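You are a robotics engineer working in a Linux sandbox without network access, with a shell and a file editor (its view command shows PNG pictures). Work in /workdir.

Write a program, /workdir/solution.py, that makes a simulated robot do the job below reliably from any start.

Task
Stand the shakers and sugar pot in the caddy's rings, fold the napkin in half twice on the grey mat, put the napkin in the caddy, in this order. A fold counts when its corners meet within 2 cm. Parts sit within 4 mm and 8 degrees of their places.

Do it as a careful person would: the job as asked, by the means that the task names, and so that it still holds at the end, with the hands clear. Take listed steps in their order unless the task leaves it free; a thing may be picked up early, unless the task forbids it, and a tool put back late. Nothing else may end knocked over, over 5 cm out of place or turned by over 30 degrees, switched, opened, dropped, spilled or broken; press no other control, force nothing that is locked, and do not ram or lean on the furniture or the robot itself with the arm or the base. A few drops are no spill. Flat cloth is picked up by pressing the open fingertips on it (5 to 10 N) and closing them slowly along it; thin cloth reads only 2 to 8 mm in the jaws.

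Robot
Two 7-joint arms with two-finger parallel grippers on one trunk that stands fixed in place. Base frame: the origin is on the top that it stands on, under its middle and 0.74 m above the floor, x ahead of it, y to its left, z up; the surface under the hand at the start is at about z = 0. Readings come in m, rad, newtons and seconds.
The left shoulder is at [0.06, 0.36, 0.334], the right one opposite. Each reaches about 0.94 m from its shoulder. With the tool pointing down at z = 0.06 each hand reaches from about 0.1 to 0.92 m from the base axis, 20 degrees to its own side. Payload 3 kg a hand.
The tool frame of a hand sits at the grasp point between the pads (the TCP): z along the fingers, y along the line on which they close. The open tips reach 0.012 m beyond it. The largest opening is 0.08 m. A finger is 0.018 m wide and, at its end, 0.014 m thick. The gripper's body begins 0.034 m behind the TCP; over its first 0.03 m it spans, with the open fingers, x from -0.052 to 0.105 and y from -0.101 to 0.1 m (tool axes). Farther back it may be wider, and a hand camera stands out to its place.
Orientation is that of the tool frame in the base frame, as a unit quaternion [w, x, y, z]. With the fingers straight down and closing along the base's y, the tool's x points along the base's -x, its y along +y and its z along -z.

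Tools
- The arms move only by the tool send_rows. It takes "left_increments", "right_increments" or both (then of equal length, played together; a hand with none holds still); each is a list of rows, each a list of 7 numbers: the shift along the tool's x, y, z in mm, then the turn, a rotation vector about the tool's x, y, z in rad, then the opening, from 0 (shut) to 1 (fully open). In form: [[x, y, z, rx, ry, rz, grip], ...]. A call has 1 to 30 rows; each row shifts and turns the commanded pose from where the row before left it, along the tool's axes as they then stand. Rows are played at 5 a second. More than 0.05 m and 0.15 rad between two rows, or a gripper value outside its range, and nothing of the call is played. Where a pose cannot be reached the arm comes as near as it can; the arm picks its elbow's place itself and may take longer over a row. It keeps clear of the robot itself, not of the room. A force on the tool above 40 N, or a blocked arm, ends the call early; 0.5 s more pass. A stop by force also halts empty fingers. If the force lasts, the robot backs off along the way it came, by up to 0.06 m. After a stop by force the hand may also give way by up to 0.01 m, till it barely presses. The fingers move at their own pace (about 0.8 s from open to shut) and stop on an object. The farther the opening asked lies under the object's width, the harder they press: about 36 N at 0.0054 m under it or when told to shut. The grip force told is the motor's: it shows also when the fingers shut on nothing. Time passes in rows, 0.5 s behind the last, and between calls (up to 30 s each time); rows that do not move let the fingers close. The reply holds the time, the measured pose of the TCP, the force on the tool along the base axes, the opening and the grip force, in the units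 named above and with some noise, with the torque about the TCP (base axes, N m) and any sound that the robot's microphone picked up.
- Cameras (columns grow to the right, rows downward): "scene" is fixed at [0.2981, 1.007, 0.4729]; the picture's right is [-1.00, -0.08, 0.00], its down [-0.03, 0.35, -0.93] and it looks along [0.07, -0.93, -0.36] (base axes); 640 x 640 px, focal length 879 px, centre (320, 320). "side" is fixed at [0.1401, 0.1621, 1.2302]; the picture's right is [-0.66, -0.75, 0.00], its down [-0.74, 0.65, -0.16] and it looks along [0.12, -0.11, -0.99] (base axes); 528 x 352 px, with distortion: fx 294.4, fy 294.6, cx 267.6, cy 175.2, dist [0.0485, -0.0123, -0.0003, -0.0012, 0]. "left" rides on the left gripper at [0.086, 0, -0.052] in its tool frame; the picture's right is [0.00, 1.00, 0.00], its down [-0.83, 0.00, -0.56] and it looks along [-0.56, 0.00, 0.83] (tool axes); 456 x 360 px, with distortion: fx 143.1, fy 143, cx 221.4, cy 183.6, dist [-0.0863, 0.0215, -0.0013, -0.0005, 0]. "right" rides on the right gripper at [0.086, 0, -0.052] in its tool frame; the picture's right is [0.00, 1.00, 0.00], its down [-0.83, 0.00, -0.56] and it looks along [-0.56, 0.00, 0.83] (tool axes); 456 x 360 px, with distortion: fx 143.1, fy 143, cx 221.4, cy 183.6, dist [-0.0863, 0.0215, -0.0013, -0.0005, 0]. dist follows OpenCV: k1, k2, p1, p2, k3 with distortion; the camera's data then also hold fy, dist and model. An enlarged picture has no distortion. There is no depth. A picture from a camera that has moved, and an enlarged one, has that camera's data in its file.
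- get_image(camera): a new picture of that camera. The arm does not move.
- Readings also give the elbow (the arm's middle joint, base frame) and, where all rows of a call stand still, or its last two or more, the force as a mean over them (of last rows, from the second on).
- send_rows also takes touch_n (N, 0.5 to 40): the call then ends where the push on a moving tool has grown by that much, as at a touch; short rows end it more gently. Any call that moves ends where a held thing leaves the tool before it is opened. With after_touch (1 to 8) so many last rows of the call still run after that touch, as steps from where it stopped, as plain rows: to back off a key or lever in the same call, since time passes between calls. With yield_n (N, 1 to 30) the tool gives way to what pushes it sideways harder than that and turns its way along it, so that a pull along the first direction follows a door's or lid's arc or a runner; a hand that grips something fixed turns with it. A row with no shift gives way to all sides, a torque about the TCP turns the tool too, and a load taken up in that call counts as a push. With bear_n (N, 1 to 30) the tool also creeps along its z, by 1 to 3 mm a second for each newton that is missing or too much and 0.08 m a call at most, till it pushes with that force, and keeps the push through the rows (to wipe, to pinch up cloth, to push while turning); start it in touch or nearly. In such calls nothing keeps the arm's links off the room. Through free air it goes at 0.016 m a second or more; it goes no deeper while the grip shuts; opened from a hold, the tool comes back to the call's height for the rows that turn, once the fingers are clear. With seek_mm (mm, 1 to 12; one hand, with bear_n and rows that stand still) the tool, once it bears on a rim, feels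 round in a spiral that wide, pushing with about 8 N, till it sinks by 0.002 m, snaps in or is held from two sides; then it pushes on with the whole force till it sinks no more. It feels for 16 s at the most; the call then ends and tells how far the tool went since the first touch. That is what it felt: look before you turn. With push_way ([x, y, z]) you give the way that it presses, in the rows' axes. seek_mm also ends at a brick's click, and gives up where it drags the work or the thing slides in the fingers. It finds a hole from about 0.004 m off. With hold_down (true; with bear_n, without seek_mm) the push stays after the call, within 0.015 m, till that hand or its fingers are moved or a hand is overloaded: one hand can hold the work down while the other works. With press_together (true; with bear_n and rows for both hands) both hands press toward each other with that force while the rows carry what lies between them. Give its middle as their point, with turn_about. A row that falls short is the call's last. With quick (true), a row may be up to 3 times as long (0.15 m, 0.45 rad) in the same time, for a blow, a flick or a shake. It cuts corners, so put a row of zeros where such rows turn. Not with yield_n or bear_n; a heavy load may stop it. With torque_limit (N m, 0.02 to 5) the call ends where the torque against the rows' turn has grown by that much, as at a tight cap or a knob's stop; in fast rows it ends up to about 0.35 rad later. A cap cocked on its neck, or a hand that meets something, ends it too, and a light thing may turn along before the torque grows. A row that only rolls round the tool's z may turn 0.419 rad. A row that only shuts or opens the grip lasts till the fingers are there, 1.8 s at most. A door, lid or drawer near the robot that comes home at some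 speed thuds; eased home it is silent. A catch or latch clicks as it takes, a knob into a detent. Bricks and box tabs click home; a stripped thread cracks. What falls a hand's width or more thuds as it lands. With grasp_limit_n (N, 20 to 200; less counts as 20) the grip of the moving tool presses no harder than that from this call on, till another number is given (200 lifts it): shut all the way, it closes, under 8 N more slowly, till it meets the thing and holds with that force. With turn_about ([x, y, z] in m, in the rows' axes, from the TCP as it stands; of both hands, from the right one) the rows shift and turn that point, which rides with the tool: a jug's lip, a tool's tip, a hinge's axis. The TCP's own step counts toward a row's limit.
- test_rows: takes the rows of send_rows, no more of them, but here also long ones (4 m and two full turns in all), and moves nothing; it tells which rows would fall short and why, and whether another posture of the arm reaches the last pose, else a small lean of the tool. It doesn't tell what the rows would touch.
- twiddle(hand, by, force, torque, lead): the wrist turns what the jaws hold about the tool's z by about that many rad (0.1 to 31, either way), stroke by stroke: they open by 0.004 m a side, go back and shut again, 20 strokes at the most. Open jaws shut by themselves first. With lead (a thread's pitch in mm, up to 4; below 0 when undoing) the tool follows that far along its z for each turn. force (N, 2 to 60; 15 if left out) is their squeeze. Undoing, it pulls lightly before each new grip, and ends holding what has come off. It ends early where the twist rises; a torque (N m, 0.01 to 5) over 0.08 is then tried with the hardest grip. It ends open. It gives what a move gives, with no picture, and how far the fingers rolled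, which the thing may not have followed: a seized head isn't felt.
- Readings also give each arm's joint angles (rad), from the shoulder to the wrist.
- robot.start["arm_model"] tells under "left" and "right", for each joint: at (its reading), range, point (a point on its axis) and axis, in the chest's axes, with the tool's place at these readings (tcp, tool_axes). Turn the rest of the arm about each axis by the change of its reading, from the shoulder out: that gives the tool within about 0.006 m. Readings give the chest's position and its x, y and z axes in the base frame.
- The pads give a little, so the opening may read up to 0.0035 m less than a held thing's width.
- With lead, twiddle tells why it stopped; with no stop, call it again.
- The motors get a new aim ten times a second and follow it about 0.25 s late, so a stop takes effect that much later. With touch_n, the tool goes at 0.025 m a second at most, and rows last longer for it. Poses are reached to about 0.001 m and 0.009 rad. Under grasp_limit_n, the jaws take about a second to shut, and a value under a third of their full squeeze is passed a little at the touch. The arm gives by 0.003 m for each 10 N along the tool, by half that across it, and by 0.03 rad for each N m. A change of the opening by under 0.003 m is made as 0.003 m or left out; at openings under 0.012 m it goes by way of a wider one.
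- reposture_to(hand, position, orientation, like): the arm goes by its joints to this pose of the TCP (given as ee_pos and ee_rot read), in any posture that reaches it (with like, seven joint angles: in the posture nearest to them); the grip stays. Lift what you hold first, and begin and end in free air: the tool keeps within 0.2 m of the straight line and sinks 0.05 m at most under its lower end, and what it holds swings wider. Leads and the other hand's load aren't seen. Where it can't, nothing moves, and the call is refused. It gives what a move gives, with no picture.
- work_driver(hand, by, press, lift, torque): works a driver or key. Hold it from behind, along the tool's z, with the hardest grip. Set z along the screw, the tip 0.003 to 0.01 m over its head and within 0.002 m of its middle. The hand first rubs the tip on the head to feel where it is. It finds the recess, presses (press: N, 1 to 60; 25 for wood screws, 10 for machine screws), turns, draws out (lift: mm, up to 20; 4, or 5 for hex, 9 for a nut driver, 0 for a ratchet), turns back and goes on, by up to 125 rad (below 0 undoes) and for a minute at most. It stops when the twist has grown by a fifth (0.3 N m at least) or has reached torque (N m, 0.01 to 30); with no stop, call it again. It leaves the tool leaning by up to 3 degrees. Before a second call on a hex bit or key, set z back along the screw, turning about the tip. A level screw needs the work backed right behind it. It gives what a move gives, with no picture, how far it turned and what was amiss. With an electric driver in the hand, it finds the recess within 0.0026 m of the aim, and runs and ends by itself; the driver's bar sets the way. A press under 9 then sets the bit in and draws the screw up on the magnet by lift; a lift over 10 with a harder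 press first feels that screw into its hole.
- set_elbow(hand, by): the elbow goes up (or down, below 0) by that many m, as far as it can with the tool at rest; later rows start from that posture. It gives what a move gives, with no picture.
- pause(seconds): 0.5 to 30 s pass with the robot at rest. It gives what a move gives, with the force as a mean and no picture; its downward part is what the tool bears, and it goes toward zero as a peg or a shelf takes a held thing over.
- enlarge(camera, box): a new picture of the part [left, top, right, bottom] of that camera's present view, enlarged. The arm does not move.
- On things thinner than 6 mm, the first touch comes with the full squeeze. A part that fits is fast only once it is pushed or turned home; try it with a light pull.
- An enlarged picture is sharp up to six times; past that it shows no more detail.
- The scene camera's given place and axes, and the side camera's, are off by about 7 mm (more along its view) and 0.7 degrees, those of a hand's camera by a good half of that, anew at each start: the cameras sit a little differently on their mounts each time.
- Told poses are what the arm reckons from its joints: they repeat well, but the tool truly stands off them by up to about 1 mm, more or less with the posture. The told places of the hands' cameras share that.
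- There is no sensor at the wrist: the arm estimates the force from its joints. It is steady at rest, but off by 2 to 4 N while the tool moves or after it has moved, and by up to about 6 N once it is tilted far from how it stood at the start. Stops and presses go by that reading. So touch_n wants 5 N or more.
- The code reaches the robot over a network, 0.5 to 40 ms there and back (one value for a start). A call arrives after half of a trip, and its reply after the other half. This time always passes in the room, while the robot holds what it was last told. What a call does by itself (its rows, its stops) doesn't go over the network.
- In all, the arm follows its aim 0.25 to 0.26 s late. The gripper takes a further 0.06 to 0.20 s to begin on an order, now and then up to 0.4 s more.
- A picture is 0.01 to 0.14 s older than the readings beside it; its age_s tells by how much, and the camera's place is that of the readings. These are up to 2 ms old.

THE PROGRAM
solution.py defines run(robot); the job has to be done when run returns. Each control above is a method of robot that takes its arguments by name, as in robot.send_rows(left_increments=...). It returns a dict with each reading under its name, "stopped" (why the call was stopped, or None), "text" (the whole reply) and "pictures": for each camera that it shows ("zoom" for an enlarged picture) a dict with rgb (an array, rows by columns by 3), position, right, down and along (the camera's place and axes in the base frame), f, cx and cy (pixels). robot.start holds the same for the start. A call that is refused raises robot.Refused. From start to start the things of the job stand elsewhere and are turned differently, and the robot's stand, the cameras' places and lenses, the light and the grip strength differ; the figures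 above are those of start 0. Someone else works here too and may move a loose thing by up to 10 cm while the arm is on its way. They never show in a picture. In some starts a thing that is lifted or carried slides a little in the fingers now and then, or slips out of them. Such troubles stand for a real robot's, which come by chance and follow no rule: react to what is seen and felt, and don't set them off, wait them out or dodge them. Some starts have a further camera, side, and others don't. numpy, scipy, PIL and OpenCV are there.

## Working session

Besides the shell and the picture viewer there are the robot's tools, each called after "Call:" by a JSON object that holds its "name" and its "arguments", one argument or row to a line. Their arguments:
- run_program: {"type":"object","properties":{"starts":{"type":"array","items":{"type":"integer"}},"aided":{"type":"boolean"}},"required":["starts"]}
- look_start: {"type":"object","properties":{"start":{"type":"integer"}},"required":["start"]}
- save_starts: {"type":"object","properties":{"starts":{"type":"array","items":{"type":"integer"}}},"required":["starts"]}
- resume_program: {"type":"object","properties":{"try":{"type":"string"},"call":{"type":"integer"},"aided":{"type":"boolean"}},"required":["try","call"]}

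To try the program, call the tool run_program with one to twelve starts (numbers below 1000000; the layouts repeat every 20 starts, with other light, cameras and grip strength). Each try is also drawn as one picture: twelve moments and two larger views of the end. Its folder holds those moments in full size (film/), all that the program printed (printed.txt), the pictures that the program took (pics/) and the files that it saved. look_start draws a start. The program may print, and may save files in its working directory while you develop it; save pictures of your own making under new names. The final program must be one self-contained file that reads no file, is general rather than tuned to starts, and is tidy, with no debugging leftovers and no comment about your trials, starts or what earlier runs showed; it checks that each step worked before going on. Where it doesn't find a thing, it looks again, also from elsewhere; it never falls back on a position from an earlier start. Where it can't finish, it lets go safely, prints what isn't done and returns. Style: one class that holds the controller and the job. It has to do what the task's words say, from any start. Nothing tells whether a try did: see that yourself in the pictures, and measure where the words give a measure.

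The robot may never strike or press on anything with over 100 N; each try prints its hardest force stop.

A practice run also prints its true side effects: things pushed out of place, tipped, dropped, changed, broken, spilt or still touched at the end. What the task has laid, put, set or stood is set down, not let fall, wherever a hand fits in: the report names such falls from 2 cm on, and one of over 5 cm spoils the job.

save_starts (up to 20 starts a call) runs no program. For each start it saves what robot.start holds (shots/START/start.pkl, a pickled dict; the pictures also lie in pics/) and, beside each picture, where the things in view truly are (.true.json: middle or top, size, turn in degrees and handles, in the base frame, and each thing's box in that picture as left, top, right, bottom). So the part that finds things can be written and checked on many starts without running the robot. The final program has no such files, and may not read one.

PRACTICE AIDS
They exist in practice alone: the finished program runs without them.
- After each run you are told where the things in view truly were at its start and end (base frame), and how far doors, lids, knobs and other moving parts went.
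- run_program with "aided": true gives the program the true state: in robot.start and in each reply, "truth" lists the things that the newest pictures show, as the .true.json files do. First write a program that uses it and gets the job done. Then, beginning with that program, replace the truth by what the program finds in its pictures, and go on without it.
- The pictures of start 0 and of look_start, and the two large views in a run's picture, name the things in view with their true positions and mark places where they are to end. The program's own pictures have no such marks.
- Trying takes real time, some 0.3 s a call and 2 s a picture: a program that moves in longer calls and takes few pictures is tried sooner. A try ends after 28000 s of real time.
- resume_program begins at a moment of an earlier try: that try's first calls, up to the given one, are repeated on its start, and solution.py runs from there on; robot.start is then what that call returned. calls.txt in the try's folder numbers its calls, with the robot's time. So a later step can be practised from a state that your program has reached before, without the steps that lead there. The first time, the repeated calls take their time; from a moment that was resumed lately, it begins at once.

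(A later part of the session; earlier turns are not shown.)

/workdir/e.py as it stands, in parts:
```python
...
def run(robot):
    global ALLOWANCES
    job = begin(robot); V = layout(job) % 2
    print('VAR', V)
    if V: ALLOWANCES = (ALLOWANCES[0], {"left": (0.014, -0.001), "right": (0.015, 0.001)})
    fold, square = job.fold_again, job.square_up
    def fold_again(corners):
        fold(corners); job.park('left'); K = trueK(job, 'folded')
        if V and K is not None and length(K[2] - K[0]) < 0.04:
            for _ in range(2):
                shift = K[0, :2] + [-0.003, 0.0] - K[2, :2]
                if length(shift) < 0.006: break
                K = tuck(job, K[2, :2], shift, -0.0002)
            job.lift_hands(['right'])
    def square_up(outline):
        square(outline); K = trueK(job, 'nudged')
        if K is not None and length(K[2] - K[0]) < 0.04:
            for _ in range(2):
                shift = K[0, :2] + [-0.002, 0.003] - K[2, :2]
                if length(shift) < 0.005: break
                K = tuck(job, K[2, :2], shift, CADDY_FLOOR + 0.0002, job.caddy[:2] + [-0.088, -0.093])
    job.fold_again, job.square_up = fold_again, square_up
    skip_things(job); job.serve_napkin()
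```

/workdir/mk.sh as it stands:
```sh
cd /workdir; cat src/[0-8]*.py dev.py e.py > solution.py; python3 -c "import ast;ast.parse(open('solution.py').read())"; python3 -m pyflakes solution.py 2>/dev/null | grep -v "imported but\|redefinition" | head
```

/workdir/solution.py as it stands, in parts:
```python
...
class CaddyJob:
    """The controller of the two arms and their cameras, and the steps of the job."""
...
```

Call:
{"name": "run_program", "arguments": {
  "starts": [150,151,152,153,154,155,156,157,158,159,160,161],
  "aided": true
}}

```text
start 150: the program ran to its end; ended at 36 s after 21 calls; force stops 0; side effects: none; picture: runs/151_start150/film.png
truly, at the start (base frame, m): shaker middle [0.123, 0.161, 0.037], turned 78.0 degrees; shaker middle [0.362, 0.247, 0.037], turned 99.0 degrees; sugar pot middle [0.377, 0.341, 0.037], turned 104.0 degrees; napkin middle [0.276, 0.108, 0.014], its own corners [[0.219, 0.187, 0.001], [0.19, 0.031, 0.001], [0.351, 0.022, 0.001], [0.353, 0.205, 0.001]], 30% lying open; grey mat top [0.4, -0.285, 0.0], turned 90.0 degrees; caddy top [0.575, 0.125, 0.005], turned 90.0 degrees; caddy middle [0.544, 0.125, 0.013], turned 90.0 degrees
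truly, at the end (base frame, m): shaker middle [0.123, 0.161, 0.037], turned 78.0 degrees; shaker middle [0.362, 0.247, 0.037], turned 99.0 degrees; sugar pot middle [0.377, 0.341, 0.037], turned 104.0 degrees; napkin middle [0.276, 0.108, 0.014], its own corners [[0.219, 0.187, 0.001], [0.19, 0.031, 0.001], [0.351, 0.022, 0.001], [0.353, 0.205, 0.001]], 30% lying open; grey mat top [0.4, -0.285, 0.0], turned 90.0 degrees; caddy top [0.575, 0.125, 0.005], turned 90.0 degrees; caddy middle [0.544, 0.125, 0.013], turned 90.0 degrees
EXC AttributeError: Can't get local object 'run.<locals>.fold_again'

start 151: the program ran to its end; ended at 35 s after 21 calls; force stops 0; side effects: none; picture: runs/151_start151/film.png
truly, at the start (base frame, m): shaker middle [0.244, 0.311, 0.037], turned 69.0 degrees; shaker middle [0.312, 0.247, 0.037], turned 105.0 degrees; sugar pot middle [0.322, 0.332, 0.037], turned 118.0 degrees; napkin middle [0.276, 0.108, 0.014], its own corners [[0.219, 0.187, 0.001], [0.19, 0.031, 0.001], [0.351, 0.022, 0.001], [0.353, 0.205, 0.001]], 30% lying open; grey mat top [0.4, -0.285, 0.0], turned 90.0 degrees; caddy top [0.575, 0.125, 0.005], turned 90.0 degrees; caddy middle [0.544, 0.125, 0.013], turned 90.0 degrees
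truly, at the end (base frame, m): shaker middle [0.244, 0.311, 0.037], turned 69.0 degrees; shaker middle [0.312, 0.247, 0.037], turned 105.0 degrees; sugar pot middle [0.322, 0.332, 0.037], turned 118.0 degrees; napkin middle [0.276, 0.108, 0.014], its own corners [[0.219, 0.187, 0.001], [0.19, 0.031, 0.001], [0.351, 0.022, 0.001], [0.353, 0.205, 0.001]], 30% lying open; grey mat top [0.4, -0.285, 0.0], turned 90.0 degrees; caddy top [0.575, 0.125, 0.005], turned 90.0 degrees; caddy middle [0.544, 0.125, 0.013], turned 90.0 degrees
EXC AttributeError: Can't get local object 'run.<locals>.fold_again'

start 152: the program ran to its end; ended at 36 s after 21 calls; force stops 0; side effects: none; picture: runs/151_start152/film.png
truly, at the start (base frame, m): shaker middle [0.132, 0.253, 0.037], turned 100.0 degrees; shaker middle [0.294, 0.264, 0.037], turned 99.0 degrees; sugar pot middle [0.385, 0.342, 0.037], turned 108.0 degrees; napkin middle [0.276, 0.108, 0.014], its own corners [[0.219, 0.187, 0.001], [0.19, 0.031, 0.001], [0.351, 0.022, 0.001], [0.353, 0.205, 0.001]], 30% lying open; grey mat top [0.4, -0.285, 0.0], turned 90.0 degrees; caddy top [0.575, 0.125, 0.005], turned 90.0 degrees; caddy middle [0.544, 0.125, 0.013], turned 90.0 degrees
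truly, at the end (base frame, m): shaker middle [0.132, 0.253, 0.037], turned 100.0 degrees; shaker middle [0.294, 0.264, 0.037], turned 99.0 degrees; sugar pot middle [0.385, 0.342, 0.037], turned 108.0 degrees; napkin middle [0.276, 0.108, 0.014], its own corners [[0.219, 0.187, 0.001], [0.19, 0.031, 0.001], [0.351, 0.022, 0.001], [0.353, 0.205, 0.001]], 30% lying open; grey mat top [0.4, -0.285, 0.0], turned 90.0 degrees; caddy top [0.575, 0.125, 0.005], turned 90.0 degrees; caddy middle [0.544, 0.125, 0.013], turned 90.0 degrees
EXC AttributeError: Can't get local object 'run.<locals>.fold_again'

start 153: the program ran to its end; ended at 37 s after 21 calls; force stops 0; side effects: none; picture: runs/151_start153/film.png
truly, at the start (base frame, m): shaker middle [0.132, 0.218, 0.037], turned 95.0 degrees; shaker middle [0.311, 0.205, 0.037], turned 75.0 degrees; sugar pot middle [0.24, 0.234, 0.037], turned 127.0 degrees; napkin middle [0.226, 0.058, 0.014], its own corners [[0.169, 0.137, 0.001], [0.14, -0.019, 0.001], [0.301, -0.028, 0.001], [0.303, 0.155, 0.001]], 30% lying open; grey mat top [0.35, -0.335, 0.0], turned 90.0 degrees; caddy top [0.525, 0.075, 0.005], turned 90.0 degrees; caddy middle [0.494, 0.075, 0.013], turned 90.0 degrees
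truly, at the end (base frame, m): shaker middle [0.132, 0.218, 0.037], turned 95.0 degrees; shaker middle [0.311, 0.205, 0.037], turned 75.0 degrees; sugar pot middle [0.24, 0.234, 0.037], turned 127.0 degrees; napkin middle [0.226, 0.058, 0.014], its own corners [[0.169, 0.137, 0.001], [0.14, -0.019, 0.001], [0.301, -0.028, 0.001], [0.303, 0.155, 0.001]], 30% lying open; grey mat top [0.35, -0.335, 0.0], turned 90.0 degrees; caddy top [0.525, 0.075, 0.005], turned 90.0 degrees; caddy middle [0.494, 0.075, 0.013], turned 90.0 degrees
EXC AttributeError: Can't get local object 'run.<locals>.fold_again'

start 154: the program ran to its end; ended at 37 s after 22 calls; force stops 0; side effects: none; picture: runs/151_start154/film.png
truly, at the start (base frame, m): shaker middle [0.303, 0.297, 0.037], turned 129.0 degrees; shaker middle [0.455, 0.288, 0.037], turned 73.0 degrees; sugar pot middle [0.379, 0.351, 0.037], turned 103.0 degrees; napkin middle [0.276, 0.108, 0.014], its own corners [[0.219, 0.187, 0.001], [0.19, 0.031, 0.001], [0.351, 0.022, 0.001], [0.353, 0.205, 0.001]], 30% lying open; grey mat top [0.4, -0.285, 0.0], turned 90.0 degrees; caddy top [0.575, 0.125, 0.005], turned 90.0 degrees; caddy middle [0.544, 0.125, 0.013], turned 90.0 degrees
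truly, at the end (base frame, m): shaker middle [0.303, 0.297, 0.037], turned 129.0 degrees; shaker middle [0.455, 0.288, 0.037], turned 73.0 degrees; sugar pot middle [0.379, 0.351, 0.037], turned 103.0 degrees; napkin middle [0.276, 0.108, 0.014], its own corners [[0.219, 0.187, 0.001], [0.19, 0.031, 0.001], [0.351, 0.022, 0.001], [0.353, 0.205, 0.001]], 30% lying open; grey mat top [0.4, -0.285, 0.0], turned 90.0 degrees; caddy top [0.575, 0.125, 0.005], turned 90.0 degrees; caddy middle [0.544, 0.125, 0.013], turned 90.0 degrees
EXC AttributeError: Can't get local object 'run.<locals>.fold_again'

start 155: the program ran to its end; ended at 37 s after 22 calls; force stops 0; side effects: none; picture: runs/151_start155/film.png
truly, at the start (base frame, m): shaker middle [0.272, 0.299, 0.037], turned 95.0 degrees; shaker middle [0.355, 0.269, 0.037], turned 105.0 degrees; sugar pot middle [0.363, 0.353, 0.037], turned 104.0 degrees; napkin middle [0.276, 0.108, 0.014], its own corners [[0.219, 0.187, 0.001], [0.19, 0.031, 0.001], [0.351, 0.022, 0.001], [0.353, 0.205, 0.001]], 30% lying open; grey mat top [0.4, -0.285, 0.0], turned 90.0 degrees; caddy top [0.575, 0.125, 0.005], turned 90.0 degrees; caddy middle [0.544, 0.125, 0.013], turned 90.0 degrees
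truly, at the end (base frame, m): shaker middle [0.272, 0.299, 0.037], turned 95.0 degrees; shaker middle [0.355, 0.269, 0.037], turned 105.0 degrees; sugar pot middle [0.363, 0.353, 0.037], turned 104.0 degrees; napkin middle [0.276, 0.108, 0.014], its own corners [[0.219, 0.187, 0.001], [0.19, 0.031, 0.001], [0.351, 0.022, 0.001], [0.353, 0.205, 0.001]], 30% lying open; grey mat top [0.4, -0.285, 0.0], turned 90.0 degrees; caddy top [0.575, 0.125, 0.005], turned 90.0 degrees; caddy middle [0.544, 0.125, 0.013], turned 90.0 degrees
EXC AttributeError: Can't get local object 'run.<locals>.fold_again'

start 156: the program ran to its end; ended at 36 s after 21 calls; force stops 0; side effects: none; picture: runs/151_start156/film.png
truly, at the start (base frame, m): shaker middle [0.283, 0.231, 0.037], turned 97.0 degrees; shaker middle [0.336, 0.282, 0.037], turned 86.0 degrees; sugar pot middle [0.38, 0.358, 0.037], turned 58.0 degrees; napkin middle [0.276, 0.108, 0.014], its own corners [[0.219, 0.187, 0.001], [0.19, 0.031, 0.001], [0.351, 0.022, 0.001], [0.353, 0.205, 0.001]], 30% lying open; grey mat top [0.4, -0.285, 0.0], turned 90.0 degrees; caddy top [0.575, 0.125, 0.005], turned 90.0 degrees; caddy middle [0.544, 0.125, 0.013], turned 90.0 degrees
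truly, at the end (base frame, m): shaker middle [0.283, 0.231, 0.037], turned 97.0 degrees; shaker middle [0.336, 0.282, 0.037], turned 86.0 degrees; sugar pot middle [0.38, 0.358, 0.037], turned 58.0 degrees; napkin middle [0.276, 0.108, 0.014], its own corners [[0.219, 0.187, 0.001], [0.19, 0.031, 0.001], [0.351, 0.022, 0.001], [0.353, 0.205, 0.001]], 30% lying open; grey mat top [0.4, -0.285, 0.0], turned 90.0 degrees; caddy top [0.575, 0.125, 0.005], turned 90.0 degrees; caddy middle [0.544, 0.125, 0.013], turned 90.0 degrees
EXC AttributeError: Can't get local object 'run.<locals>.fold_again'

start 157: the program ran to its end; ended at 37 s after 22 calls; force stops 0; side effects: none; picture: runs/151_start157/film.png
truly, at the start (base frame, m): shaker middle [0.285, 0.312, 0.037], turned 127.0 degrees; shaker middle [0.307, 0.252, 0.037], turned 102.0 degrees; sugar pot middle [0.408, 0.34, 0.037], turned 72.0 degrees; napkin middle [0.276, 0.108, 0.014], its own corners [[0.219, 0.187, 0.001], [0.19, 0.031, 0.001], [0.351, 0.022, 0.001], [0.353, 0.205, 0.001]], 30% lying open; grey mat top [0.4, -0.285, 0.0], turned 90.0 degrees; caddy top [0.575, 0.125, 0.005], turned 90.0 degrees; caddy middle [0.544, 0.125, 0.013], turned 90.0 degrees
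truly, at the end (base frame, m): shaker middle [0.285, 0.312, 0.037], turned 127.0 degrees; shaker middle [0.307, 0.252, 0.037], turned 102.0 degrees; sugar pot middle [0.408, 0.34, 0.037], turned 72.0 degrees; napkin middle [0.276, 0.108, 0.014], its own corners [[0.219, 0.187, 0.001], [0.19, 0.031, 0.001], [0.351, 0.022, 0.001], [0.353, 0.205, 0.001]], 30% lying open; grey mat top [0.4, -0.285, 0.0], turned 90.0 degrees; caddy top [0.575, 0.125, 0.005], turned 90.0 degrees; caddy middle [0.544, 0.125, 0.013], turned 90.0 degrees
EXC AttributeError: Can't get local object 'run.<locals>.fold_again'

start 158: the program ran to its end; ended at 38 s after 22 calls; force stops 0; side effects: none; picture: runs/151_start158/film.png
truly, at the start (base frame, m): shaker middle [0.084, 0.174, 0.037], turned 84.0 degrees; shaker middle [0.333, 0.239, 0.037], turned 96.0 degrees; sugar pot middle [0.33, 0.323, 0.037], turned 101.0 degrees; napkin middle [0.276, 0.108, 0.014], its own corners [[0.219, 0.187, 0.001], [0.19, 0.031, 0.001], [0.351, 0.022, 0.001], [0.353, 0.205, 0.001]], 30% lying open; grey mat top [0.4, -0.285, 0.0], turned 90.0 degrees; caddy top [0.575, 0.125, 0.005], turned 90.0 degrees; caddy middle [0.544, 0.125, 0.013], turned 90.0 degrees
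truly, at the end (base frame, m): shaker middle [0.084, 0.174, 0.037], turned 84.0 degrees; shaker middle [0.333, 0.239, 0.037], turned 96.0 degrees; sugar pot middle [0.33, 0.323, 0.037], turned 101.0 degrees; napkin middle [0.276, 0.108, 0.014], its own corners [[0.219, 0.187, 0.001], [0.19, 0.031, 0.001], [0.351, 0.022, 0.001], [0.353, 0.205, 0.001]], 30% lying open; grey mat top [0.4, -0.285, 0.0], turned 90.0 degrees; caddy top [0.575, 0.125, 0.005], turned 90.0 degrees; caddy middle [0.544, 0.125, 0.013], turned 90.0 degrees
EXC AttributeError: Can't get local object 'run.<locals>.fold_again'

start 159: the program ran to its end; ended at 35 s after 21 calls; force stops 0; side effects: none; picture: runs/151_start159/film.png
truly, at the start (base frame, m): shaker middle [0.257, 0.33, 0.037], turned 62.0 degrees; shaker middle [0.253, 0.26, 0.037], turned 97.0 degrees; sugar pot middle [0.366, 0.325, 0.037], turned 73.0 degrees; napkin middle [0.276, 0.108, 0.014], its own corners [[0.219, 0.187, 0.001], [0.19, 0.031, 0.001], [0.351, 0.022, 0.001], [0.353, 0.205, 0.001]], 30% lying open; grey mat top [0.4, -0.285, 0.0], turned 90.0 degrees; caddy top [0.575, 0.125, 0.005], turned 90.0 degrees; caddy middle [0.544, 0.125, 0.013], turned 90.0 degrees
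truly, at the end (base frame, m): shaker middle [0.257, 0.33, 0.037], turned 62.0 degrees; shaker middle [0.253, 0.26, 0.037], turned 97.0 degrees; sugar pot middle [0.366, 0.325, 0.037], turned 73.0 degrees; napkin middle [0.276, 0.108, 0.014], its own corners [[0.219, 0.187, 0.001], [0.19, 0.031, 0.001], [0.351, 0.022, 0.001], [0.353, 0.205, 0.001]], 30% lying open; grey mat top [0.4, -0.285, 0.0], turned 90.0 degrees; caddy top [0.575, 0.125, 0.005], turned 90.0 degrees; caddy middle [0.544, 0.125, 0.013], turned 90.0 degrees
EXC AttributeError: Can't get local object 'run.<locals>.fold_again'

start 160: the program ran to its end; ended at 36 s after 22 calls; force stops 0; side effects: none; picture: runs/151_start160/film.png
truly, at the start (base frame, m): shaker middle [0.137, 0.21, 0.037], turned 102.0 degrees; shaker middle [0.464, 0.287, 0.037], turned 108.0 degrees; sugar pot middle [0.249, 0.316, 0.037], turned 91.0 degrees; napkin middle [0.276, 0.108, 0.014], its own corners [[0.219, 0.187, 0.001], [0.19, 0.031, 0.001], [0.351, 0.022, 0.001], [0.353, 0.205, 0.001]], 30% lying open; grey mat top [0.4, -0.285, 0.0], turned 90.0 degrees; caddy top [0.575, 0.125, 0.005], turned 90.0 degrees; caddy middle [0.544, 0.125, 0.013], turned 90.0 degrees
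truly, at the end (base frame, m): shaker middle [0.137, 0.21, 0.037], turned 102.0 degrees; shaker middle [0.464, 0.287, 0.037], turned 108.0 degrees; sugar pot middle [0.249, 0.316, 0.037], turned 91.0 degrees; napkin middle [0.276, 0.108, 0.014], its own corners [[0.219, 0.187, 0.001], [0.19, 0.031, 0.001], [0.351, 0.022, 0.001], [0.353, 0.205, 0.001]], 30% lying open; grey mat top [0.4, -0.285, 0.0], turned 90.0 degrees; caddy top [0.575, 0.125, 0.005], turned 90.0 degrees; caddy middle [0.544, 0.125, 0.013], turned 90.0 degrees
EXC AttributeError: Can't get local object 'run.<locals>.fold_again'

start 161: the program ran to its end; ended at 38 s after 22 calls; force stops 0; side effects: none; picture: runs/151_start161/film.png
truly, at the start (base frame, m): shaker middle [0.232, 0.28, 0.037], turned 112.0 degrees; shaker middle [0.421, 0.312, 0.037], turned 122.0 degrees; sugar pot middle [0.34, 0.346, 0.037], turned 117.0 degrees; napkin middle [0.276, 0.108, 0.014], its own corners [[0.219, 0.187, 0.001], [0.19, 0.031, 0.001], [0.351, 0.022, 0.001], [0.353, 0.205, 0.001]], 30% lying open; grey mat top [0.4, -0.285, 0.0], turned 90.0 degrees; caddy top [0.575, 0.125, 0.005], turned 90.0 degrees; caddy middle [0.544, 0.125, 0.013], turned 90.0 degrees
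truly, at the end (base frame, m): shaker middle [0.232, 0.28, 0.037], turned 112.0 degrees; shaker middle [0.421, 0.312, 0.037], turned 122.0 degrees; sugar pot middle [0.34, 0.346, 0.037], turned 117.0 degrees; napkin middle [0.276, 0.108, 0.014], its own corners [[0.219, 0.187, 0.001], [0.19, 0.031, 0.001], [0.351, 0.022, 0.001], [0.353, 0.205, 0.001]], 30% lying open; grey mat top [0.4, -0.285, 0.0], turned 90.0 degrees; caddy top [0.575, 0.125, 0.005], turned 90.0 degrees; caddy middle [0.544, 0.125, 0.013], turned 90.0 degrees
EXC AttributeError: Can't get local object 'run.<locals>.fold_again'
```

```bash
cd /workdir; python3 - <<'E'
s=open('e.py').read()
s=s.replace("    job.fold_again, job.square_up = fold_again, square_up\n","    CaddyJob.fold_again, CaddyJob.square_up = (lambda self, c: fold_again(c)), (lambda self, o: square_up(o))\n")
open('e.py','w').write(s)
E
sh mk.sh && python3 -c "import ast;ast.parse(open('solution.py').read())"
```

```text
(no output)
```

Call:
{"name": "run_program", "arguments": {
  "starts": [150,151,152,153,154,155,156,157,158,159,160,161],
  "aided": true
}}

```text
start 150: the program ran to its end; ended at 325 s after 161 calls; force stops 0; side effects: none; picture: runs/152_start150/film.png
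truly, at the start (base frame, m): shaker middle [0.123, 0.161, 0.037], turned 78.0 degrees; shaker middle [0.362, 0.247, 0.037], turned 99.0 degrees; sugar pot middle [0.377, 0.341, 0.037], turned 104.0 degrees; napkin middle [0.276, 0.108, 0.014], its own corners [[0.219, 0.187, 0.001], [0.19, 0.031, 0.001], [0.351, 0.022, 0.001], [0.353, 0.205, 0.001]], 30% lying open; grey mat top [0.4, -0.285, 0.0], turned 90.0 degrees; caddy top [0.575, 0.125, 0.005], turned 90.0 degrees; caddy middle [0.544, 0.125, 0.013], turned 90.0 degrees
truly, at the end (base frame, m): shaker middle [0.123, 0.161, 0.037], turned 78.0 degrees; shaker middle [0.362, 0.247, 0.037], turned 99.0 degrees; sugar pot middle [0.377, 0.341, 0.037], turned 104.0 degrees; napkin middle [0.584, 0.12, 0.01], its own corners [[0.519, 0.028, 0.006], [0.522, 0.042, 0.007], [0.509, 0.027, 0.007], [0.523, 0.023, 0.006]], 26% lying open; grey mat top [0.4, -0.285, 0.0], turned 90.0 degrees; caddy top [0.575, 0.125, 0.005], turned 90.0 degrees; caddy middle [0.544, 0.125, 0.013], turned 90.0 degrees

start 151: the program ran to its end; ended at 300 s after 148 calls; force stops 2, the hardest at 40 N; side effects: none; picture: runs/152_start151/film.png
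truly, at the start (base frame, m): shaker middle [0.244, 0.311, 0.037], turned 69.0 degrees; shaker middle [0.312, 0.247, 0.037], turned 105.0 degrees; sugar pot middle [0.322, 0.332, 0.037], turned 118.0 degrees; napkin middle [0.276, 0.108, 0.014], its own corners [[0.219, 0.187, 0.001], [0.19, 0.031, 0.001], [0.351, 0.022, 0.001], [0.353, 0.205, 0.001]], 30% lying open; grey mat top [0.4, -0.285, 0.0], turned 90.0 degrees; caddy top [0.575, 0.125, 0.005], turned 90.0 degrees; caddy middle [0.544, 0.125, 0.013], turned 90.0 degrees
truly, at the end (base frame, m): shaker middle [0.244, 0.311, 0.037], turned 69.0 degrees; shaker middle [0.312, 0.247, 0.037], turned 105.0 degrees; sugar pot middle [0.322, 0.332, 0.037], turned 118.0 degrees; napkin middle [0.582, 0.135, 0.01], its own corners [[0.51, 0.041, 0.006], [0.515, 0.05, 0.007], [0.504, 0.044, 0.01], [0.516, 0.047, 0.01]], 26% lying open; grey mat top [0.4, -0.285, 0.0], turned 90.0 degrees; caddy top [0.575, 0.125, 0.005], turned 90.0 degrees; caddy middle [0.544, 0.125, 0.013], turned 90.0 degrees

start 152: the program ran to its end; ended at 313 s after 155 calls; force stops 0; side effects: none; picture: runs/152_start152/film.png
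truly, at the start (base frame, m): shaker middle [0.132, 0.253, 0.037], turned 100.0 degrees; shaker middle [0.294, 0.264, 0.037], turned 99.0 degrees; sugar pot middle [0.385, 0.342, 0.037], turned 108.0 degrees; napkin middle [0.276, 0.108, 0.014], its own corners [[0.219, 0.187, 0.001], [0.19, 0.031, 0.001], [0.351, 0.022, 0.001], [0.353, 0.205, 0.001]], 30% lying open; grey mat top [0.4, -0.285, 0.0], turned 90.0 degrees; caddy top [0.575, 0.125, 0.005], turned 90.0 degrees; caddy middle [0.544, 0.125, 0.013], turned 90.0 degrees
truly, at the end (base frame, m): shaker middle [0.132, 0.253, 0.037], turned 100.0 degrees; shaker middle [0.294, 0.264, 0.037], turned 99.0 degrees; sugar pot middle [0.385, 0.342, 0.037], turned 108.0 degrees; napkin middle [0.582, 0.125, 0.01], its own corners [[0.518, 0.04, 0.006], [0.518, 0.045, 0.006], [0.505, 0.035, 0.006], [0.518, 0.03, 0.009]], 27% lying open; grey mat top [0.4, -0.285, 0.0], turned 90.0 degrees; caddy top [0.575, 0.125, 0.005], turned 90.0 degrees; caddy middle [0.544, 0.125, 0.013], turned 90.0 degrees

start 153: the program ran to its end; ended at 181 s after 90 calls; force stops 0; side effects: none; picture: runs/152_start153/film.png
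truly, at the start (base frame, m): shaker middle [0.132, 0.218, 0.037], turned 95.0 degrees; shaker middle [0.311, 0.205, 0.037], turned 75.0 degrees; sugar pot middle [0.24, 0.234, 0.037], turned 127.0 degrees; napkin middle [0.226, 0.058, 0.014], its own corners [[0.169, 0.137, 0.001], [0.14, -0.019, 0.001], [0.301, -0.028, 0.001], [0.303, 0.155, 0.001]], 30% lying open; grey mat top [0.35, -0.335, 0.0], turned 90.0 degrees; caddy top [0.525, 0.075, 0.005], turned 90.0 degrees; caddy middle [0.494, 0.075, 0.013], turned 90.0 degrees
truly, at the end (base frame, m): shaker middle [0.132, 0.218, 0.037], turned 95.0 degrees; shaker middle [0.311, 0.205, 0.037], turned 75.0 degrees; sugar pot middle [0.24, 0.234, 0.037], turned 127.0 degrees; napkin middle [0.458, -0.257, 0.002], its own corners [[0.278, -0.415, 0.006], [0.293, -0.094, 0.001], [0.63, -0.096, 0.001], [0.597, -0.402, 0.026]], 95% lying open; grey mat top [0.35, -0.335, 0.0], turned 90.0 degrees; caddy top [0.525, 0.075, 0.005], turned 90.0 degrees; folded purple t-shirt middle [0.491, -0.744, 0.052], turned -90.0 degrees; folded purple t-shirt middle [0.497, -0.75, 0.031], turned -89.0 degrees; folded purple t-shirt middle [0.5, -0.746, 0.01], turned -91.0 degrees; pink t-shirt middle [0.237, -0.766, 0.033], its own corners (two of the hem, then the upper outer ends) [[0.221, -0.813, 0.001], [0.224, -0.748, 0.001], [0.22, -0.68, 0.001], [0.276, -0.83, 0.001]], the middle of its top edge [0.234, -0.722, 0.04], 18% lying open
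EXC RuntimeError: the napkin isn't folded and in the caddy

start 154: the program ran to its end; ended at 278 s after 137 calls; force stops 0; side effects: none; picture: runs/152_start154/film.png
truly, at the start (base frame, m): shaker middle [0.303, 0.297, 0.037], turned 129.0 degrees; shaker middle [0.455, 0.288, 0.037], turned 73.0 degrees; sugar pot middle [0.379, 0.351, 0.037], turned 103.0 degrees; napkin middle [0.276, 0.108, 0.014], its own corners [[0.219, 0.187, 0.001], [0.19, 0.031, 0.001], [0.351, 0.022, 0.001], [0.353, 0.205, 0.001]], 30% lying open; grey mat top [0.4, -0.285, 0.0], turned 90.0 degrees; caddy top [0.575, 0.125, 0.005], turned 90.0 degrees; caddy middle [0.544, 0.125, 0.013], turned 90.0 degrees
truly, at the end (base frame, m): shaker middle [0.303, 0.297, 0.037], turned 129.0 degrees; shaker middle [0.455, 0.288, 0.037], turned 73.0 degrees; sugar pot middle [0.379, 0.351, 0.037], turned 103.0 degrees; napkin middle [0.58, 0.127, 0.01], its own corners [[0.502, 0.036, 0.008], [0.504, 0.05, 0.007], [0.499, 0.041, 0.009], [0.509, 0.046, 0.016]], 25% lying open; grey mat top [0.4, -0.285, 0.0], turned 90.0 degrees; caddy top [0.575, 0.125, 0.005], turned 90.0 degrees; caddy middle [0.544, 0.125, 0.013], turned 90.0 degrees

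start 155: the program ran to its end; ended at 312 s after 154 calls; force stops 1, the hardest at 40 N; side effects: none; picture: runs/152_start155/film.png
truly, at the start (base frame, m): shaker middle [0.272, 0.299, 0.037], turned 95.0 degrees; shaker middle [0.355, 0.269, 0.037], turned 105.0 degrees; sugar pot middle [0.363, 0.353, 0.037], turned 104.0 degrees; napkin middle [0.276, 0.108, 0.014], its own corners [[0.219, 0.187, 0.001], [0.19, 0.031, 0.001], [0.351, 0.022, 0.001], [0.353, 0.205, 0.001]], 30% lying open; grey mat top [0.4, -0.285, 0.0], turned 90.0 degrees; caddy top [0.575, 0.125, 0.005], turned 90.0 degrees; caddy middle [0.544, 0.125, 0.013], turned 90.0 degrees
truly, at the end (base frame, m): shaker middle [0.272, 0.299, 0.037], turned 95.0 degrees; shaker middle [0.355, 0.269, 0.037], turned 105.0 degrees; sugar pot middle [0.363, 0.353, 0.037], turned 104.0 degrees; napkin middle [0.583, 0.127, 0.011], its own corners [[0.512, 0.041, 0.011], [0.512, 0.053, 0.007], [0.495, 0.05, 0.006], [0.508, 0.044, 0.02]], 26% lying open; grey mat top [0.4, -0.285, 0.0], turned 90.0 degrees; caddy top [0.575, 0.125, 0.005], turned 90.0 degrees; caddy middle [0.544, 0.125, 0.013], turned 90.0 degrees

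start 156: the program ran to its end; ended at 290 s after 143 calls; force stops 0; side effects: none; picture: runs/152_start156/film.png
truly, at the start (base frame, m): shaker middle [0.283, 0.231, 0.037], turned 97.0 degrees; shaker middle [0.336, 0.282, 0.037], turned 86.0 degrees; sugar pot middle [0.38, 0.358, 0.037], turned 58.0 degrees; napkin middle [0.276, 0.108, 0.014], its own corners [[0.219, 0.187, 0.001], [0.19, 0.031, 0.001], [0.351, 0.022, 0.001], [0.353, 0.205, 0.001]], 30% lying open; grey mat top [0.4, -0.285, 0.0], turned 90.0 degrees; caddy top [0.575, 0.125, 0.005], turned 90.0 degrees; caddy middle [0.544, 0.125, 0.013], turned 90.0 degrees
truly, at the end (base frame, m): shaker middle [0.283, 0.231, 0.037], turned 97.0 degrees; shaker middle [0.336, 0.282, 0.037], turned 86.0 degrees; sugar pot middle [0.38, 0.358, 0.037], turned 58.0 degrees; napkin middle [0.581, 0.125, 0.01], its own corners [[0.505, 0.034, 0.006], [0.509, 0.051, 0.007], [0.502, 0.035, 0.009], [0.514, 0.041, 0.014]], 25% lying open; grey mat top [0.4, -0.285, 0.0], turned 90.0 degrees; caddy top [0.575, 0.125, 0.005], turned 90.0 degrees; caddy middle [0.544, 0.125, 0.013], turned 90.0 degrees

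start 157: the program ran to its end; ended at 309 s after 154 calls; force stops 1, the hardest at 40 N; side effects: none; picture: runs/152_start157/film.png
truly, at the start (base frame, m): shaker middle [0.285, 0.312, 0.037], turned 127.0 degrees; shaker middle [0.307, 0.252, 0.037], turned 102.0 degrees; sugar pot middle [0.408, 0.34, 0.037], turned 72.0 degrees; napkin middle [0.276, 0.108, 0.014], its own corners [[0.219, 0.187, 0.001], [0.19, 0.031, 0.001], [0.351, 0.022, 0.001], [0.353, 0.205, 0.001]], 30% lying open; grey mat top [0.4, -0.285, 0.0], turned 90.0 degrees; caddy top [0.575, 0.125, 0.005], turned 90.0 degrees; caddy middle [0.544, 0.125, 0.013], turned 90.0 degrees
truly, at the end (base frame, m): shaker middle [0.285, 0.312, 0.037], turned 127.0 degrees; shaker middle [0.307, 0.252, 0.037], turned 102.0 degrees; sugar pot middle [0.408, 0.34, 0.037], turned 72.0 degrees; napkin middle [0.591, 0.117, 0.01], its own corners [[0.537, 0.014, 0.02], [0.544, 0.025, 0.007], [0.53, 0.016, 0.009], [0.543, 0.019, 0.009]], 26% lying open; grey mat top [0.4, -0.285, 0.0], turned 90.0 degrees; caddy top [0.575, 0.125, 0.005], turned 90.0 degrees; caddy middle [0.544, 0.125, 0.013], turned 90.0 degrees

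start 158: the program ran to its end; ended at 330 s after 162 calls; force stops 0; side effects: none; picture: runs/152_start158/film.png
truly, at the start (base frame, m): shaker middle [0.084, 0.174, 0.037], turned 84.0 degrees; shaker middle [0.333, 0.239, 0.037], turned 96.0 degrees; sugar pot middle [0.33, 0.323, 0.037], turned 101.0 degrees; napkin middle [0.276, 0.108, 0.014], its own corners [[0.219, 0.187, 0.001], [0.19, 0.031, 0.001], [0.351, 0.022, 0.001], [0.353, 0.205, 0.001]], 30% lying open; grey mat top [0.4, -0.285, 0.0], turned 90.0 degrees; caddy top [0.575, 0.125, 0.005], turned 90.0 degrees; caddy middle [0.544, 0.125, 0.013], turned 90.0 degrees
truly, at the end (base frame, m): shaker middle [0.084, 0.174, 0.037], turned 84.0 degrees; shaker middle [0.333, 0.239, 0.037], turned 96.0 degrees; sugar pot middle [0.33, 0.323, 0.037], turned 101.0 degrees; napkin middle [0.581, 0.12, 0.01], its own corners [[0.519, 0.024, 0.008], [0.521, 0.032, 0.008], [0.501, 0.031, 0.006], [0.521, 0.031, 0.012]], 26% lying open; grey mat top [0.4, -0.285, 0.0], turned 90.0 degrees; caddy top [0.575, 0.125, 0.005], turned 90.0 degrees; caddy middle [0.544, 0.125, 0.013], turned 90.0 degrees

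start 159: the program ran to its end; ended at 319 s after 154 calls; force stops 1, the hardest at 40 N; side effects: none; picture: runs/152_start159/film.png
truly, at the start (base frame, m): shaker middle [0.257, 0.33, 0.037], turned 62.0 degrees; shaker middle [0.253, 0.26, 0.037], turned 97.0 degrees; sugar pot middle [0.366, 0.325, 0.037], turned 73.0 degrees; napkin middle [0.276, 0.108, 0.014], its own corners [[0.219, 0.187, 0.001], [0.19, 0.031, 0.001], [0.351, 0.022, 0.001], [0.353, 0.205, 0.001]], 30% lying open; grey mat top [0.4, -0.285, 0.0], turned 90.0 degrees; caddy top [0.575, 0.125, 0.005], turned 90.0 degrees; caddy middle [0.544, 0.125, 0.013], turned 90.0 degrees
truly, at the end (base frame, m): shaker middle [0.257, 0.33, 0.037], turned 62.0 degrees; shaker middle [0.253, 0.26, 0.037], turned 97.0 degrees; sugar pot middle [0.366, 0.325, 0.037], turned 73.0 degrees; napkin middle [0.589, 0.122, 0.011], its own corners [[0.519, 0.027, 0.01], [0.525, 0.033, 0.01], [0.515, 0.029, 0.009], [0.567, 0.04, 0.013]], 26% lying open; grey mat top [0.4, -0.285, 0.0], turned 90.0 degrees; caddy top [0.575, 0.125, 0.005], turned 90.0 degrees; caddy middle [0.544, 0.125, 0.013], turned 90.0 degrees

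start 160: the program ran to its end; ended at 325 s after 161 calls; force stops 0; side effects: none; picture: runs/152_start160/film.png
truly, at the start (base frame, m): shaker middle [0.137, 0.21, 0.037], turned 102.0 degrees; shaker middle [0.464, 0.287, 0.037], turned 108.0 degrees; sugar pot middle [0.249, 0.316, 0.037], turned 91.0 degrees; napkin middle [0.276, 0.108, 0.014], its own corners [[0.219, 0.187, 0.001], [0.19, 0.031, 0.001], [0.351, 0.022, 0.001], [0.353, 0.205, 0.001]], 30% lying open; grey mat top [0.4, -0.285, 0.0], turned 90.0 degrees; caddy top [0.575, 0.125, 0.005], turned 90.0 degrees; caddy middle [0.544, 0.125, 0.013], turned 90.0 degrees
truly, at the end (base frame, m): shaker middle [0.137, 0.21, 0.037], turned 102.0 degrees; shaker middle [0.464, 0.287, 0.037], turned 108.0 degrees; sugar pot middle [0.249, 0.316, 0.037], turned 91.0 degrees; napkin middle [0.586, 0.115, 0.011], its own corners [[0.538, 0.014, 0.018], [0.539, 0.031, 0.01], [0.527, 0.017, 0.006], [0.544, 0.014, 0.025]], 26% lying open; grey mat top [0.4, -0.285, 0.0], turned 90.0 degrees; caddy top [0.575, 0.125, 0.005], turned 90.0 degrees; caddy middle [0.544, 0.125, 0.013], turned 90.0 degrees

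start 161: the program ran to its end; ended at 349 s after 169 calls; force stops 1, the hardest at 40 N; side effects: none; picture: runs/152_start161/film.png
truly, at the start (base frame, m): shaker middle [0.232, 0.28, 0.037], turned 112.0 degrees; shaker middle [0.421, 0.312, 0.037], turned 122.0 degrees; sugar pot middle [0.34, 0.346, 0.037], turned 117.0 degrees; napkin middle [0.276, 0.108, 0.014], its own corners [[0.219, 0.187, 0.001], [0.19, 0.031, 0.001], [0.351, 0.022, 0.001], [0.353, 0.205, 0.001]], 30% lying open; grey mat top [0.4, -0.285, 0.0], turned 90.0 degrees; caddy top [0.575, 0.125, 0.005], turned 90.0 degrees; caddy middle [0.544, 0.125, 0.013], turned 90.0 degrees
truly, at the end (base frame, m): shaker middle [0.232, 0.28, 0.037], turned 112.0 degrees; shaker middle [0.421, 0.312, 0.037], turned 122.0 degrees; sugar pot middle [0.34, 0.346, 0.037], turned 117.0 degrees; napkin middle [0.579, 0.118, 0.01], its own corners [[0.513, 0.043, 0.006], [0.516, 0.044, 0.012], [0.5, 0.038, 0.006], [0.502, 0.023, 0.007]], 27% lying open; grey mat top [0.4, -0.285, 0.0], turned 90.0 degrees; caddy top [0.575, 0.125, 0.005], turned 90.0 degrees; caddy middle [0.544, 0.125, 0.013], turned 90.0 degrees
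```

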